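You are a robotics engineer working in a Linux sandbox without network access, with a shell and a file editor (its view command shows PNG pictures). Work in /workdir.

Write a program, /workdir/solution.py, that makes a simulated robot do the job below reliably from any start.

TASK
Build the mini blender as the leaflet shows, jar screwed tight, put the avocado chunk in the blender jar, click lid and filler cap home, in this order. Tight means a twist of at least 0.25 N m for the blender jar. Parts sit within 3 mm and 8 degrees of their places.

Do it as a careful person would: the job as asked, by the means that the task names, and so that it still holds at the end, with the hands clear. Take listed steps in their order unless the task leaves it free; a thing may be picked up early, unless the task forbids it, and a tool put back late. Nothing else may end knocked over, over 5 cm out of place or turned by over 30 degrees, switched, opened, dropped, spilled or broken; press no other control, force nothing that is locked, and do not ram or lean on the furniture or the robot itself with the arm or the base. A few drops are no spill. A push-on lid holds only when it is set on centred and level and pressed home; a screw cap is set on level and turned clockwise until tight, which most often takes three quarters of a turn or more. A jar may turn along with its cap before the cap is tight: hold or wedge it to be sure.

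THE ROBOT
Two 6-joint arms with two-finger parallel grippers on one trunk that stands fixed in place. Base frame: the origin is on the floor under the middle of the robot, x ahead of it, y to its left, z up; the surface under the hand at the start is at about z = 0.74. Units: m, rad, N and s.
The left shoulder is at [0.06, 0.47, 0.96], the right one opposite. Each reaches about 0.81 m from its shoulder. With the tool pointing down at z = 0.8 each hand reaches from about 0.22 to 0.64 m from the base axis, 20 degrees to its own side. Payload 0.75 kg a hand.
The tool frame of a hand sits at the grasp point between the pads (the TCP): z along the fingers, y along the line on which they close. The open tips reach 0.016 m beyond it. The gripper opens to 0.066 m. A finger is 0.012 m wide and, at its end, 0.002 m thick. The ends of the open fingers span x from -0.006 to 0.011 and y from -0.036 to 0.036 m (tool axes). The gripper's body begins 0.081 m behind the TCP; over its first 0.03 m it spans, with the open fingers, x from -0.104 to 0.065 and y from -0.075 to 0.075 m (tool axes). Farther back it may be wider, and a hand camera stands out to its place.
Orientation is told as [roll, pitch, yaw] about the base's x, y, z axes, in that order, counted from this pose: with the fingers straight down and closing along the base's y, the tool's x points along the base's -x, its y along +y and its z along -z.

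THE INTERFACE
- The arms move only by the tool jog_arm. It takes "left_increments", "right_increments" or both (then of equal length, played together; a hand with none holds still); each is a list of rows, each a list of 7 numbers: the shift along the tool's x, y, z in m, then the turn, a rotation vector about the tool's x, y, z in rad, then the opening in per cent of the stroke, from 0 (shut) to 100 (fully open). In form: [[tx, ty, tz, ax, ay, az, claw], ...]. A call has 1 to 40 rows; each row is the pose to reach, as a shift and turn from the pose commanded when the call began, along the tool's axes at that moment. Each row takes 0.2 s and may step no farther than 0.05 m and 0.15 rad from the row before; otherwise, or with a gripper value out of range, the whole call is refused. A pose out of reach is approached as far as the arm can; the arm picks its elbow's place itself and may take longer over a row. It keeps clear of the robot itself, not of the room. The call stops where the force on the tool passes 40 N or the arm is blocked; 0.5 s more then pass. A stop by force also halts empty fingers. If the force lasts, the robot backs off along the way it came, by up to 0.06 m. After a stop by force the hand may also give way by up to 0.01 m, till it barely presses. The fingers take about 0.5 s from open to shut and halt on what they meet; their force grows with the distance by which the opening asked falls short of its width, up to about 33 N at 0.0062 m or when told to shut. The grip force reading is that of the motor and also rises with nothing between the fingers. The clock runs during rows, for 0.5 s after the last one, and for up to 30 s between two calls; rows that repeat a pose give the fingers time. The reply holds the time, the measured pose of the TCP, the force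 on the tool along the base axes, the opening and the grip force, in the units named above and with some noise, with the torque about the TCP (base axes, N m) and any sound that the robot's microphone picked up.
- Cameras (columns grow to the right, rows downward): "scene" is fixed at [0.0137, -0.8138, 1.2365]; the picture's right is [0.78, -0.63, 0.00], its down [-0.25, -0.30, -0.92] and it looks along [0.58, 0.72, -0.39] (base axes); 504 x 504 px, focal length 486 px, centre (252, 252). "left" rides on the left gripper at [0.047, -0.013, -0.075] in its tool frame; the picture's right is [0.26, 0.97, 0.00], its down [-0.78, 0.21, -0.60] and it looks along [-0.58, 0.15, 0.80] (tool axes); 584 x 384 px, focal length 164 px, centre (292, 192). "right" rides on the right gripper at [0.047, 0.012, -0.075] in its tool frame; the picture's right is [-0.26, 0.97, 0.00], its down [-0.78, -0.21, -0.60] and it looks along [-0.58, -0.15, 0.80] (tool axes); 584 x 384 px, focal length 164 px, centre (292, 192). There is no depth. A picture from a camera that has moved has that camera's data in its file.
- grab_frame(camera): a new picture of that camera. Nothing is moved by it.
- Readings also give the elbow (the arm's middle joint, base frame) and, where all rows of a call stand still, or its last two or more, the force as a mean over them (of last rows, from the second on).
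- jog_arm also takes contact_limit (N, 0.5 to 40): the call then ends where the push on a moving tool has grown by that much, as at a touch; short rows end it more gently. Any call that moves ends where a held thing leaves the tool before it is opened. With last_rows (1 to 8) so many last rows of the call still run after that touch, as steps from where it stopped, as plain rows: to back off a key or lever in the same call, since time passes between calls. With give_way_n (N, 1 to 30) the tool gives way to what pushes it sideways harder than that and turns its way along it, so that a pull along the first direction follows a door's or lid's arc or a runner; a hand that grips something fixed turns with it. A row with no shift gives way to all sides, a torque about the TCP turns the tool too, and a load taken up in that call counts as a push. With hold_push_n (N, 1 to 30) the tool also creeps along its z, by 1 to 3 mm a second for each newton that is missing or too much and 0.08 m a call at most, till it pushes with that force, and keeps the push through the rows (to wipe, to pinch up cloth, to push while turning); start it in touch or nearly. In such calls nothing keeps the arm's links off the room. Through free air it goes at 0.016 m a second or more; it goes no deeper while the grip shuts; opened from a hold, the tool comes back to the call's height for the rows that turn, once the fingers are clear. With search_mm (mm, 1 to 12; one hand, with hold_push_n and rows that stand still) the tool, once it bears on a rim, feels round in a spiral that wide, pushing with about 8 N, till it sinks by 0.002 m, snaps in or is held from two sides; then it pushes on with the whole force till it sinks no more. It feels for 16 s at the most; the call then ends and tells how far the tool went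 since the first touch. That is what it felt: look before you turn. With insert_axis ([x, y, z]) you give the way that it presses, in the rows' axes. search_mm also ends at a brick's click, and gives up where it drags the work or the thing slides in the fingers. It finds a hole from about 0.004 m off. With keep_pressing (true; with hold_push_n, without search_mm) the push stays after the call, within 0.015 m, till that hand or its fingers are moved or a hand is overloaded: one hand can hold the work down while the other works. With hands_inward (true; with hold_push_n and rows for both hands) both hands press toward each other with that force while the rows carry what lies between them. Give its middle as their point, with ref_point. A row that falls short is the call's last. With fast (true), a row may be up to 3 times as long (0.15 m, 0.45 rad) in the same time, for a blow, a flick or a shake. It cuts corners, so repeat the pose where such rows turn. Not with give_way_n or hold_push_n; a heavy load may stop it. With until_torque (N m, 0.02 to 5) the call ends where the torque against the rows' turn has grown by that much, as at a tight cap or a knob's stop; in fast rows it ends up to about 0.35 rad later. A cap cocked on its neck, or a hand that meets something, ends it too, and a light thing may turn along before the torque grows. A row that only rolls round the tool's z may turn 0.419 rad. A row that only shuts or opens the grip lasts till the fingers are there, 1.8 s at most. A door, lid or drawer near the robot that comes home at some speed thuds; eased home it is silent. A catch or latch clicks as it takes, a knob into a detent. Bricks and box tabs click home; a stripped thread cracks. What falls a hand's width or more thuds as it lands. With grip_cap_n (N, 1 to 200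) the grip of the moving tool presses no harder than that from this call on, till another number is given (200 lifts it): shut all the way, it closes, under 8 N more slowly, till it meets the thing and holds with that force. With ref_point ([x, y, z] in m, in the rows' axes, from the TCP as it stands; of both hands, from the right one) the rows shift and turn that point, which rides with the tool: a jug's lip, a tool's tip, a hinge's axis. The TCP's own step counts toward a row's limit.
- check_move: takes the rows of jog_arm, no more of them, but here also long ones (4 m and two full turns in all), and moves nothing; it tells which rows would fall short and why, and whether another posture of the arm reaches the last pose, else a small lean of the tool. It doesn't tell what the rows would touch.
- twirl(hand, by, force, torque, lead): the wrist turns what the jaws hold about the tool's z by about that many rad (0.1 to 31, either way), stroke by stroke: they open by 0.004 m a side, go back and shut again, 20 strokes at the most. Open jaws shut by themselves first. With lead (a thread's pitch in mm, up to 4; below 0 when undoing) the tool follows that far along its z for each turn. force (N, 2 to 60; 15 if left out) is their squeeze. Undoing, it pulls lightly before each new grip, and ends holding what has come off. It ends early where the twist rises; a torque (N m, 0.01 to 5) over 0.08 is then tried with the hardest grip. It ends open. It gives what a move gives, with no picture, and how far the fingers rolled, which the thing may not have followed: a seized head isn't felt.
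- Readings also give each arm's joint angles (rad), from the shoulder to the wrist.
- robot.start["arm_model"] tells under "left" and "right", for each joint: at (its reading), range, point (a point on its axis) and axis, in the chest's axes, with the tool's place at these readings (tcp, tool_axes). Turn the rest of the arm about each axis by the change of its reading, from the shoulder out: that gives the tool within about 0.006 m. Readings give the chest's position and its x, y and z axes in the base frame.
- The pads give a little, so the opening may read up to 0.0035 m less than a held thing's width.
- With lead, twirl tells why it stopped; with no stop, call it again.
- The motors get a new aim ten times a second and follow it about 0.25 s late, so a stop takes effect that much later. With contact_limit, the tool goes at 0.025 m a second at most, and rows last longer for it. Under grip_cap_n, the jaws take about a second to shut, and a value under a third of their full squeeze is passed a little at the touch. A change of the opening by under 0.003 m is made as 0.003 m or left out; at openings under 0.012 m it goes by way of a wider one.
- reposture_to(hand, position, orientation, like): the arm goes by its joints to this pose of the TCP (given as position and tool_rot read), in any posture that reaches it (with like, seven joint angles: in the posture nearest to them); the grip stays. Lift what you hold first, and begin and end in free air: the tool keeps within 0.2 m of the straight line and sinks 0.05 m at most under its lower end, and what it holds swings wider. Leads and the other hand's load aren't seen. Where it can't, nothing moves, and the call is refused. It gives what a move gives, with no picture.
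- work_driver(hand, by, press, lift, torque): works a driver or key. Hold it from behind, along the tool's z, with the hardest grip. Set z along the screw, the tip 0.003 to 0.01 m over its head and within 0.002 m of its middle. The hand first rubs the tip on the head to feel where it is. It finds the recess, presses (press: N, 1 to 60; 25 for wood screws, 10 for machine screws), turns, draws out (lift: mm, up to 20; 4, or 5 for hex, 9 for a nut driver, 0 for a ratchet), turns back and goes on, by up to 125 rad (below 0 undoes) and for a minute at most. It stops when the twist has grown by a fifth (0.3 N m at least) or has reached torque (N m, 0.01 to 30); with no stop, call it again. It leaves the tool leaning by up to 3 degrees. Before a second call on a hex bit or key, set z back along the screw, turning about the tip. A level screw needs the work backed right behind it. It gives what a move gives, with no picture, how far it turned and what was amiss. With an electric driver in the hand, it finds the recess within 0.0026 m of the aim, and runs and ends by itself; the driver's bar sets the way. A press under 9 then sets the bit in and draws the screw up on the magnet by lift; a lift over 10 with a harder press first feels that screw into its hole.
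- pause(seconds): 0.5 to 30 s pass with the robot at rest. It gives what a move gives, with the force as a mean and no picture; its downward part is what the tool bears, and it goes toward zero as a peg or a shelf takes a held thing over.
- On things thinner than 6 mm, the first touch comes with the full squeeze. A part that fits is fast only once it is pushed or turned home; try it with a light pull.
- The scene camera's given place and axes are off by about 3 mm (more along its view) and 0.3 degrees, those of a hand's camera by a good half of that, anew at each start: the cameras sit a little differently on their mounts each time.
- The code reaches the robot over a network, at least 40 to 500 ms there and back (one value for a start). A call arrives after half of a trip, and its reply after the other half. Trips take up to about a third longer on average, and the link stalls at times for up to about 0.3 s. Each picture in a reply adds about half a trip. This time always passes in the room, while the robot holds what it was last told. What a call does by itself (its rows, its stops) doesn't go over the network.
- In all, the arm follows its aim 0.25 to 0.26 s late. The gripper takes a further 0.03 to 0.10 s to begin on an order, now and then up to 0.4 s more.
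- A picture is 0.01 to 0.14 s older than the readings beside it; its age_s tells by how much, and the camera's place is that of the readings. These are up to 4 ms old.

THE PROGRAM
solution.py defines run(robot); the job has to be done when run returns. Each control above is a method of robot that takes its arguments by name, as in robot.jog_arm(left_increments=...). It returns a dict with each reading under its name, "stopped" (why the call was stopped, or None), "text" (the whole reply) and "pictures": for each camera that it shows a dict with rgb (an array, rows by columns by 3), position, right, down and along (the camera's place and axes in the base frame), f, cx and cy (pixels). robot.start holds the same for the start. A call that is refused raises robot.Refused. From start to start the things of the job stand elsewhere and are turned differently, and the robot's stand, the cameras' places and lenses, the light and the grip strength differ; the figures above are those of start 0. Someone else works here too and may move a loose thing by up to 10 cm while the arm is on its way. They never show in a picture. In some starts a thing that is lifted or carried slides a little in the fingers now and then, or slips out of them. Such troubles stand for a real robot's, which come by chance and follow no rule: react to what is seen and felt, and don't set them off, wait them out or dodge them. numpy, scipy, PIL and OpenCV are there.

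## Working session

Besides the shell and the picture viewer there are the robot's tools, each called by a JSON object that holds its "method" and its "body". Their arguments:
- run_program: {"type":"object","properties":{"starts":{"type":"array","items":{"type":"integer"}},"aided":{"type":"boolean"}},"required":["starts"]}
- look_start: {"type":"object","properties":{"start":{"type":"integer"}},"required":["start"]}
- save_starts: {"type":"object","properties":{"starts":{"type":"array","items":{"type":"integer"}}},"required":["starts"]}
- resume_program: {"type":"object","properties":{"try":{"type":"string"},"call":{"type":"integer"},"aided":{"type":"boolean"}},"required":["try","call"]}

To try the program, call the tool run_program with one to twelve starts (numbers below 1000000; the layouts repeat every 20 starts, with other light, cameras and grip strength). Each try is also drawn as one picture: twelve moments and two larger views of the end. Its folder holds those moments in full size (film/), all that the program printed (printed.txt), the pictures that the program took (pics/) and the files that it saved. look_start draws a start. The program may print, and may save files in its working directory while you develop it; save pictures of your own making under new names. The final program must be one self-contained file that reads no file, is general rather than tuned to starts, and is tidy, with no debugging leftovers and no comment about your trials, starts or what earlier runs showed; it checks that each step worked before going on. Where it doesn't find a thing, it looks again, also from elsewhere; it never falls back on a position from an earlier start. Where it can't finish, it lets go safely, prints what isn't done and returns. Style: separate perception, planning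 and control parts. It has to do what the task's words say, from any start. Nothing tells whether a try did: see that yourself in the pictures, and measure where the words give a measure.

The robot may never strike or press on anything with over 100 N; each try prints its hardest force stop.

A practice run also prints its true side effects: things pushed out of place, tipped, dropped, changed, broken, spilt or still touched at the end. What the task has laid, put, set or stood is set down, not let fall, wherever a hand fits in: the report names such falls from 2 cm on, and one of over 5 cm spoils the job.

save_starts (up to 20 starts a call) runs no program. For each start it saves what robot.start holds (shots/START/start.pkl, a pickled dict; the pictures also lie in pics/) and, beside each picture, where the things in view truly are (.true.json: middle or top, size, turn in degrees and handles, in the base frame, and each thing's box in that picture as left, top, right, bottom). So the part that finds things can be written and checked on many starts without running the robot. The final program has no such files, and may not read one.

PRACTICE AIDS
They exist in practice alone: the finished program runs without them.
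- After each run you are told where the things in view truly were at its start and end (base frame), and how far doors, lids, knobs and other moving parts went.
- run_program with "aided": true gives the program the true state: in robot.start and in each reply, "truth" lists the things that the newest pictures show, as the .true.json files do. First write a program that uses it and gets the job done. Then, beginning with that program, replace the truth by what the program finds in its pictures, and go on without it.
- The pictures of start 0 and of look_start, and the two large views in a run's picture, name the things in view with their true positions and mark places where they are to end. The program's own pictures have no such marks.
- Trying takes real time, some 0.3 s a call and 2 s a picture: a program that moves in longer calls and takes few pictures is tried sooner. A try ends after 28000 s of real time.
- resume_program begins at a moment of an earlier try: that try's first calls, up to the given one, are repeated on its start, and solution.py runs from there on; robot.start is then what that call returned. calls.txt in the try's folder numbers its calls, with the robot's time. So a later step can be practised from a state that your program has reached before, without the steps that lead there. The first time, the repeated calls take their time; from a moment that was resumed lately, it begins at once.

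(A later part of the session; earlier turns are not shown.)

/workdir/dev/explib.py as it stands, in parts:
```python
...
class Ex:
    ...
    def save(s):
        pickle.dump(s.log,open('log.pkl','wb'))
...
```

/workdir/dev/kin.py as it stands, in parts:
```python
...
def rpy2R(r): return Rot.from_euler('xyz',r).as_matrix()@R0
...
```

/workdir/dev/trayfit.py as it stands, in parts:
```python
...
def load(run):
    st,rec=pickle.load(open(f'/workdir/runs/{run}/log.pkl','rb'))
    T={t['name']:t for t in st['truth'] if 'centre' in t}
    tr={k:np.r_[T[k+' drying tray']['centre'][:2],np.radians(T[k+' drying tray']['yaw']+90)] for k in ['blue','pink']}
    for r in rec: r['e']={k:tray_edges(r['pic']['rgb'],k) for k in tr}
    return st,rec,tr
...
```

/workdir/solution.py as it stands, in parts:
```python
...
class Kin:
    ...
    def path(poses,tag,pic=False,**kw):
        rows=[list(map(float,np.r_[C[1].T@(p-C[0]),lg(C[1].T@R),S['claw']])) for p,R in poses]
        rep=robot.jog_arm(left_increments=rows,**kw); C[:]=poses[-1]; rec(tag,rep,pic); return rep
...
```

View /tmp/a.png

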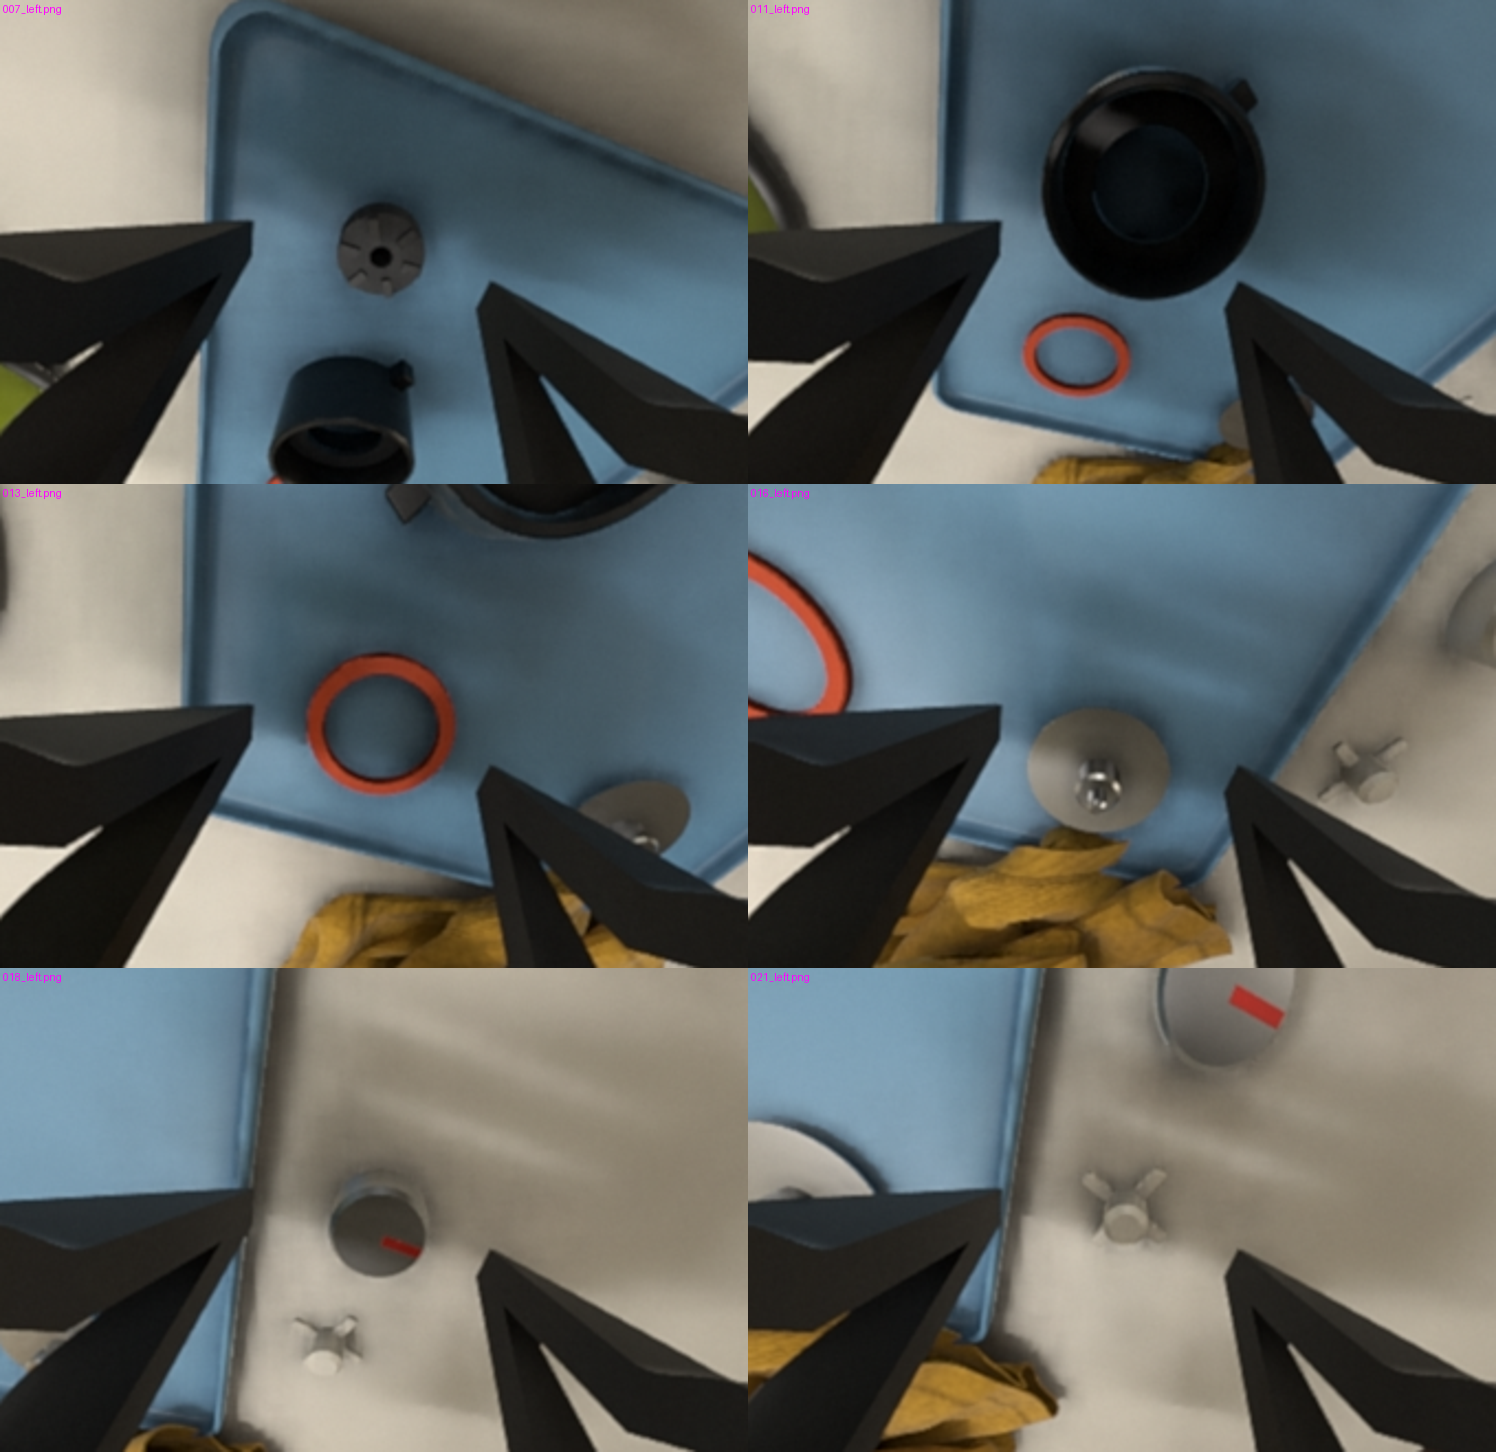

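View /tmp/b.png

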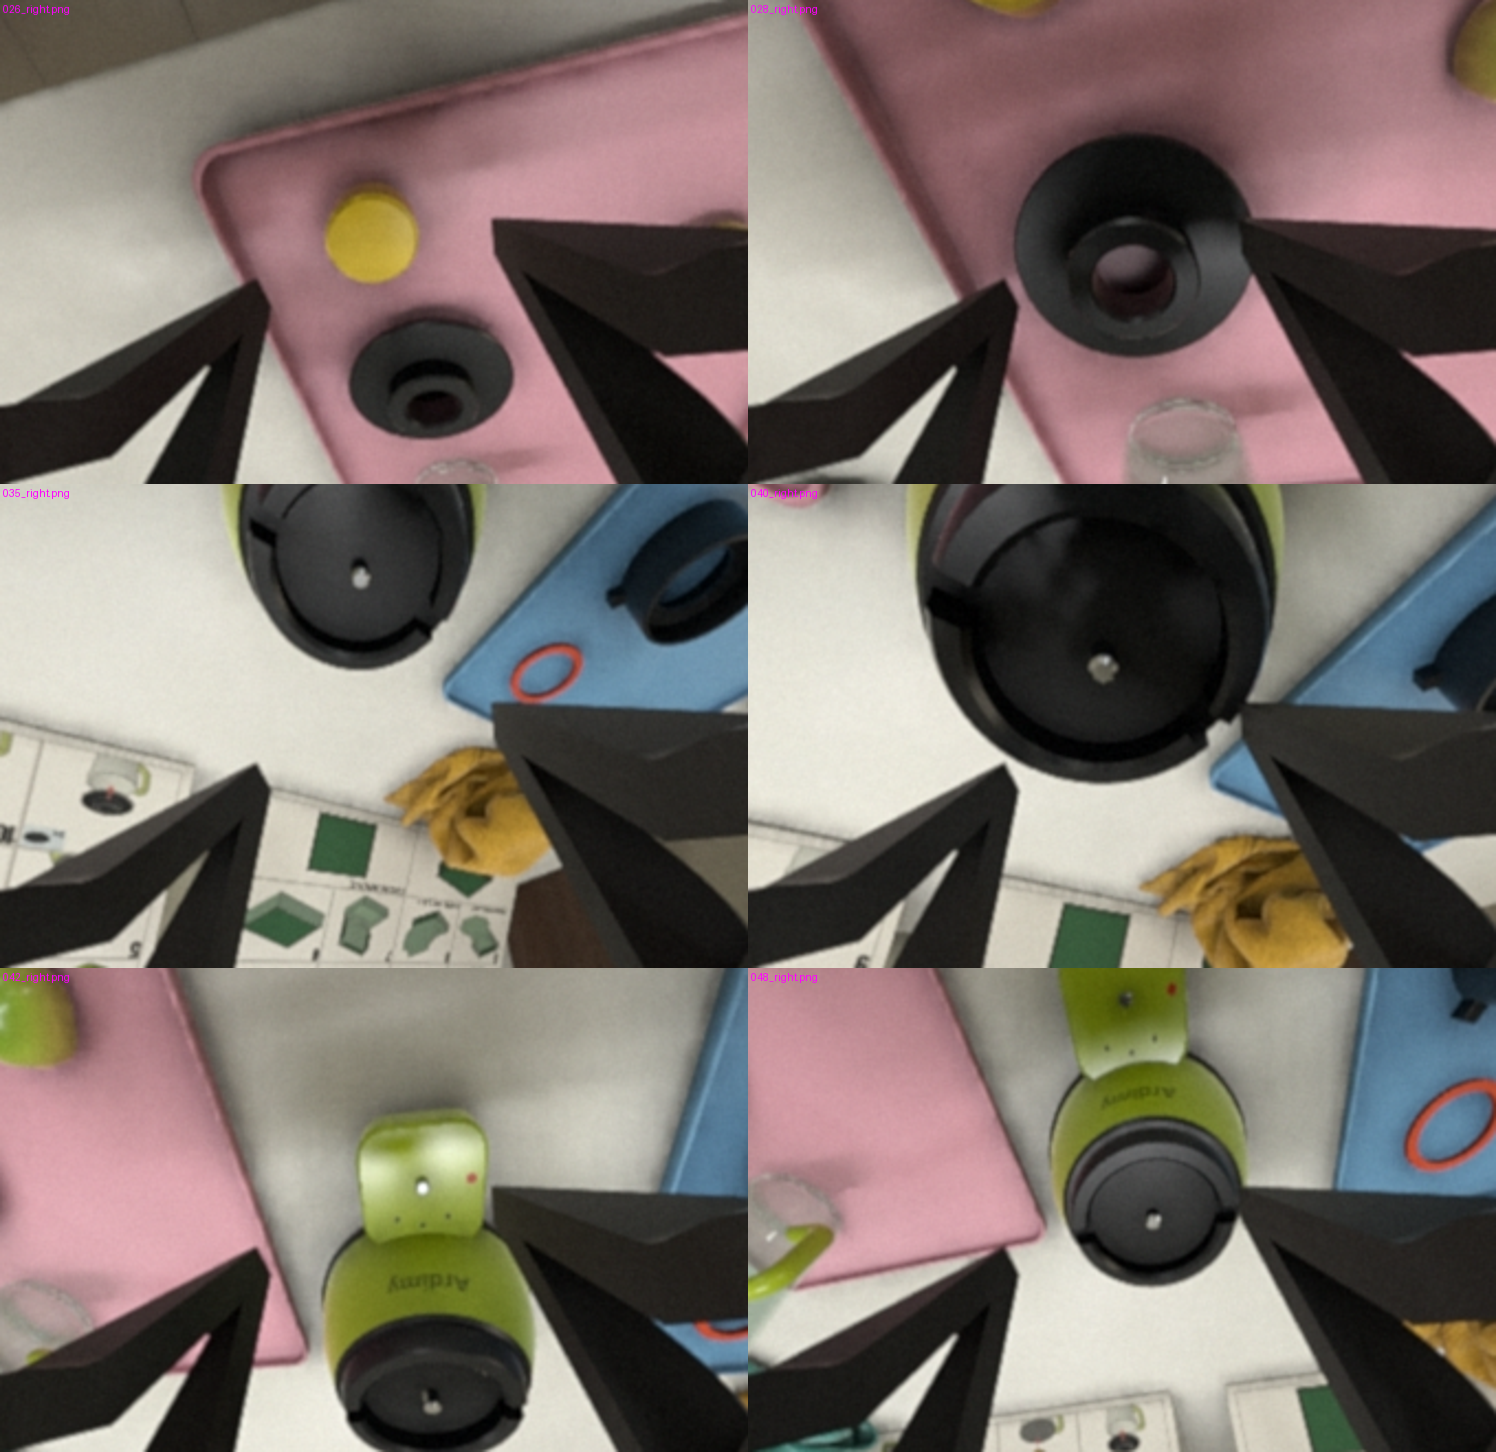

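View /tmp/c.png

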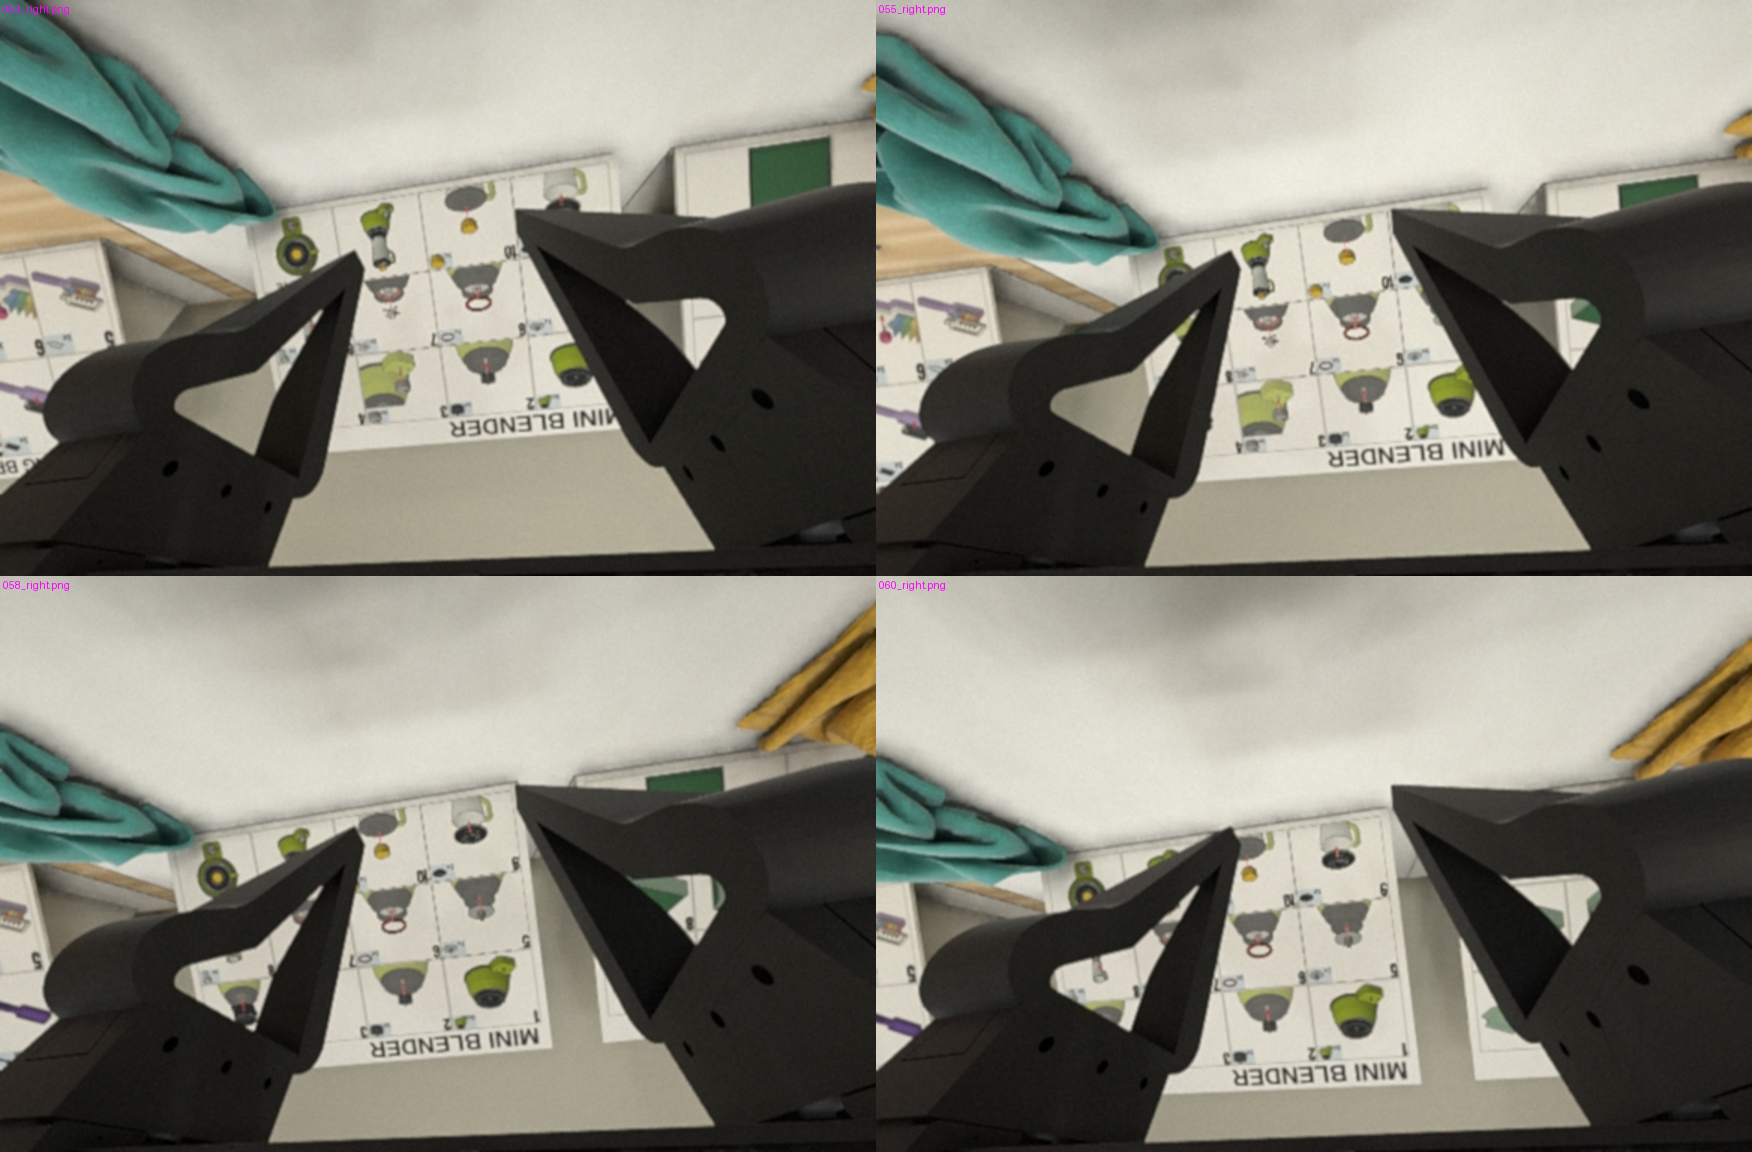

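```bash
cd /workdir; cat > /tmp/e.py <<'E'
import pickle,numpy as np
from scipy.ndimage import map_coordinates
np.set_printoptions(precision=0,suppress=True,linewidth=200)
for s in range(0,20,2):
    st=pickle.load(open(f'shots/{s}/start.pkl','rb'))
    im=st['pictures']['left']['rgb'][...,1].astype(float)
    # inner edge of picture-left finger
    prof=[]
    for y in range(200,260):
        x0=int(240-(y-155)*75/142)
        row=im[y,x0-12:x0+13]; a,b=row[:4].mean(),row[-4:].mean()
        if b-a<60: continue
        n=(row-a)/(b-a); i=np.argmax(n>0.5); c=i-1+(0.5-n[i-1])/(n[i]-n[i-1])
        prof.append(np.interp(c+np.arange(-4,4.1,0.5),np.arange(25),n))
    if prof: print(s,st['pictures']['left']['f'],len(prof),round(a),round(b),100*np.median(prof,0))
st=pickle.load(open('shots/0/start.pkl','rb')); print(st['arm_model']['left']); print(st.keys())
for s in range(20):
    import json
    T={t['name']:t for t in json.load(open(f'shots/{s}/pics/000_scene.true.json'))['things'] if 'centre' in t}
    print(s,*[n.split()[-1][:5]+str(T[n]['centre'][:2]) for n in ['mini blender base','blender jar','jar lid','filler cap','avocado chunk','speed knob','blunt beater'] if n in T])
E
python3 /tmp/e.py
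```

```text
0 163.8 60 48 114 [  0.   0.  -0.  -1.  -1.   2.  11.  29.  50.  71.  89. 100. 105. 105. 104. 103. 102.]
2 163.8 60 28 106 [  1.   1.   0.  -0.   0.   3.  14.  30.  50.  70.  86.  96. 101. 101. 100. 100.  99.]
4 163.8 60 40 231 [  1.   1.   1.  -0.  -1.  -0.   8.  26.  50.  74.  93. 102. 103. 102. 101. 100. 100.]
6 163.8 53 32 178 [  0.   0.   0.  -0.  -2.  -5.  -1.  17.  50.  98. 135. 147. 146. 142. 139. 138. 135.]
8 163.8 60 13 152 [ 13.  13.  13.  12.  12.  14.  20.  32.  50.  69.  86.  97. 101. 103. 102. 102. 101.]
10 163.8 52 36 99 [  0.   0.   0.  -0.  -2.  -2.   3.  21.  50.  89. 124. 152. 159. 151. 146. 150. 155.]
12 163.8 60 30 221 [  6.   6.   6.   6.   6.   9.  17.  32.  50.  69.  84.  95. 100. 101. 101. 100. 100.]
14 163.8 42 34 180 [  1.   1.   1.   0.  -1.  -0.   8.  25.  50.  78.  96. 102. 103. 102. 101. 100. 100.]
16 163.8 56 34 87 [  0.   0.   1.   1.  -1.  -4.  -3.   6.  50. 100. 110. 113. 108. 104. 104. 102. 101.]
18 163.8 60 34 224 [  2.   2.   1.   1.   0.   2.  11.  28.  50.  74.  92.  99. 103. 103. 102. 101. 101.]
{'at': [0.93742, 0.42761, 0.0, 1.16169, -0.00017, 1.56992, 0.93218], 'range': [[-3.05433, 3.05433], [-1.81514, 1.22173], [0.0, 0.0], [0.03491, 3.10669], [-3.05433, 3.05433], [-1.8326, 2.19911], [-3.05433, 3.05433]], 'point': [[0.06, 0.47, -0.048], [0.06, 0.47, 0.0], [0.06, 0.47, 0.0], [0.1657, 0.3261, 0.2483], [0.2841, 0.1649, 0.2446], [0.3433, 0.0843, 0.2427], [0.3422, 0.0858, 0.138]], 'axis': [[0.0, 0.0, -1.0], [0.806, 0.5919, 0.0], [0.0, 0.0, 0.0], [0.806, 0.5919, 0.0], [-0.5918, 0.8058, 0.0185], [0.806, 0.5919, 0.0002], [0.0103, -0.0143, 0.9998]], 'slides': [False, False, False, False, False, False, False], 'tcp': [0.3413, 0.0872, 0.043], 'tool_axes': [[-0.9999, 0.0044, 0.0095], [0.0045, 0.9999, 0.0143], [-0.0095, 0.0143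, -0.9999]]}
dict_keys(['stopped', 'text', 'time_s', 'left_position', 'left_tool_rot', 'left_wrist_force', 'left_torque', 'left_gripper_width', 'left_finger_force', 'left_joint angles', 'left_elbow', 'right_position', 'right_tool_rot', 'right_wrist_force', 'right_torque', 'right_gripper_width', 'right_finger_force', 'right_joint angles', 'right_elbow', 'chest position', 'chest axes', 'pictures', 'arm_model'])
0 base[0.495, -0.028] jar[0.491, -0.255] lid[0.396, -0.274] cap[0.316, -0.283] chunk[0.357, -0.167] knob[0.456, 0.352] beate[0.516, 0.349]
1 base[0.445, 0.022] jar[0.471, -0.231] lid[0.375, -0.247] cap[0.295, -0.254] chunk[0.34, -0.139] knob[0.459, 0.397] beate[0.305, 0.282]
2 base[0.445, -0.078] jar[0.457, -0.323] lid[0.36, -0.334] cap[0.28, -0.336] chunk[0.332, -0.224] knob[0.357, 0.296] beate[0.378, 0.223]
3 base[0.495, 0.122] jar[0.5, -0.137] lid[0.405, -0.157] cap[0.325, -0.167] chunk[0.365, -0.051] knob[0.466, 0.494] beate[0.406, 0.424]
4 base[0.445, -0.028] jar[0.448, -0.262] lid[0.352, -0.278] cap[0.272, -0.285] chunk[0.317, -0.17] knob[0.406, 0.264] beate[0.322, 0.199]
5 base[0.445, 0.072] jar[0.475, -0.165] lid[0.379, -0.181] cap[0.299, -0.188] chunk[0.344, -0.073] knob[0.342, 0.376] beate[0.471, 0.443]
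6 base[0.445, 0.122] jar[0.455, -0.109] lid[0.359, -0.124] cap[0.279, -0.13] chunk[0.325, -0.016] knob[0.298, 0.377] beate[0.281, 0.502]
7 base[0.445, -0.078] jar[0.482, -0.32] lid[0.391, -0.354] cap[0.313, -0.375] chunk[0.336, -0.254] knob[0.334, 0.243] beate[0.27, 0.292]
8 base[0.445, -0.078] jar[0.48, -0.333] lid[0.385, -0.353] cap[0.305, -0.363] chunk[0.345, -0.247] knob[0.425, 0.277] beate[0.296, 0.298]
9 base[0.445, 0.022] jar[0.457, -0.214] lid[0.364, -0.243] cap[0.286, -0.261] chunk[0.314, -0.141] knob[0.288, 0.293] beate[0.362, 0.386]
10 base[0.445, 0.122] jar[0.471, -0.111] lid[0.383, -0.151] cap[0.307, -0.179] chunk[0.321, -0.057] knob[0.405, 0.482] beate[0.352, 0.391]
11 base[0.495, -0.028] jar[0.485, -0.288] lid[0.39, -0.307] cap[0.309, -0.316] chunk[0.351, -0.2] knob[0.522, 0.347] beate[0.384, 0.244]
12 base[0.445, -0.078] jar[0.468, -0.306] lid[0.376, -0.338] cap[0.298, -0.358] chunk[0.324, -0.238] knob[0.291, 0.164] beate[0.387, 0.298]
13 base[0.495, 0.072] jar[0.521, -0.179] lid[0.427, -0.205] cap[0.348, -0.221] chunk[0.381, -0.102] knob[0.293, 0.324] beate[0.39, 0.448]
14 base[0.495, 0.072] jar[0.529, -0.16] lid[0.434, -0.181] cap[0.354, -0.192] chunk[0.393, -0.075] knob[0.47, 0.342] beate[0.351, 0.444]
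15 base[0.495, -0.028] jar[0.514, -0.261] lid[0.419, -0.281] cap[0.339, -0.291] chunk[0.38, -0.175] knob[0.342, 0.35] beate[0.297, 0.265]
16 base[0.495, 0.072] jar[0.506, -0.171] lid[0.41, -0.188] cap[0.33, -0.195] chunk[0.374, -0.08] knob[0.374, 0.329] beate[0.318, 0.426]
17 base[0.495, -0.078] jar[0.507, -0.321] lid[0.414, -0.349] cap[0.335, -0.365] chunk[0.366, -0.246] knob[0.417, 0.298] beate[0.373, 0.199]
18 base[0.545, 0.072] jar[0.542, -0.16] lid[0.446, -0.176] cap[0.366, -0.184] chunk[0.41, -0.069] knob[0.54, 0.45] beate[0.473, 0.378]
19 base[0.495, 0.022] jar[0.524, -0.241] lid[0.428, -0.254] cap[0.347, -0.258] chunk[0.396, -0.145] knob[0.294, 0.335] beate[0.411, 0.402]
```

```bash
cd /workdir; cat > /tmp/t.py <<'E'
import sys; sys.path.insert(0,'dev')
from kin import *
import pickle
np.set_printoptions(precision=1,suppress=True,linewidth=200)
st,rec=pickle.load(open('runs/007_start5/log.pkl','rb'))
p=st['pictures']['left']; Rt=rpy2R(st['left_tool_rot']); c=Rt.T@(np.array(p['position'])-st['left_position']); Rc=Rt.T@np.c_[p['right'],p['down'],p['along']]
print(p['position'],p['right'],{k:v for k,v in p.items() if k!='rgb'}, c*1000)
def ray(u,v): d=Rc@[(u-292)/163.8,(v-192)/163.8,1]; return d/np.linalg.norm(d)
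def tri(a,b,s):
    o1=c-[0,s*0.0659/2,0];o2=c-[0,s*0.0129/2,0]; d1,d2=ray(*a),ray(*b)
    t=np.linalg.lstsq(np.c_[d1,-d2],o2-o1,rcond=None)[0]; print(a,1000*(o1+t[0]*d1),1000*(o2+t[1]*d2))
for a,b in [((240,141),(285,152)),((110,149),(214,170)),((165,297),(236,315)),((113,365),(224,369))]: tri(a,b,-1)
for a,b in [((347,168),(307,158)),((341,180),(303,171)),((455,225),(387,208)),((510,232),(430,218)),((551,272),(465,262)),((541,295),(456,282)),((369,318),(311,315)),((404,376),(326,373))]: tri(a,b,1)
from PIL import Image
ims=[r['pic']['rgb'] for r in rec if r['h']=='left']; ws=[r['rep']['left_gripper_width'] for r in rec if r['h']=='left']; print(ws)
sel=[0]+[int(np.argmin(np.abs(np.array(ws)-w))) for w in (0.04,0.013,0)]
W=Image.new('RGB',(584*3,384*3))
for k,i in enumerate(sel): W.paste(Image.fromarray((255*(ims[i]/255.)**0.5).astype(np.uint8)).resize((876,576),Image.BICUBIC),(876*(k%2),576*(k//2)))
W.save('/tmp/a.png')
E
python3 /tmp/t.py
```

```text
[0.3 0.2 1.2] [-0.3  1.   0. ] {'position': array([0.3, 0.2, 1.2]), 'right': array([-0.3,  1. ,  0. ]), 'down': array([0.8, 0.2, 0.6]), 'along': array([ 0.6,  0.2, -0.8]), 'f': 163.8, 'cx': 292.0, 'cy': 192.0, 'age_s': 0.041} [ 46.7 -12.9 -75.7]
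(240, 141) [ 7.5 -0.5 17.2] [ 7.6 -0.5 17.2]
(110, 149) [ 18.  -22.4 -34. ] [ 18.4 -22.4 -33.7]
(165, 297) [-28.6  -7.5 -50.8] [-29.5  -7.9 -54. ]
(113, 365) [-20.9  -7.7 -68.7] [-20.9  -7.7 -68.7]
(347, 168) [ 7.6  0.3 16.3] [ 7.7  0.3 16.3]
(341, 180) [-1.8  0.7 16.7] [-1.8  0.7 16.7]
(455, 225) [ 20.1  18.4 -37.8] [ 20.7  18.4 -37.4]
(510, 232) [ 27.2  22.3 -45.6] [ 26.4  22.3 -46.2]
(551, 272) [ 24.5  25.8 -55.1] [ 23.8  25.8 -56.1]
(541, 295) [ 18.6  27.  -57.9] [ 18.6  27.  -57.8]
(369, 318) [-28.1   8.4 -51.3] [-28.3   8.4 -52.2]
(404, 376) [-19.6   8.5 -68.8] [-19.6   8.5 -68.8]
[0.0659, 0.0659, 0.053, 0.0402, 0.0261, 0.0129, 0.0, 0.0659, 0.0659, 0.053, 0.0398, 0.0269, 0.0129, 0.0, 0.0659, 0.0659, 0.053, 0.0402, 0.0261, 0.0129, 0.0, 0.0659, 0.0659]
```

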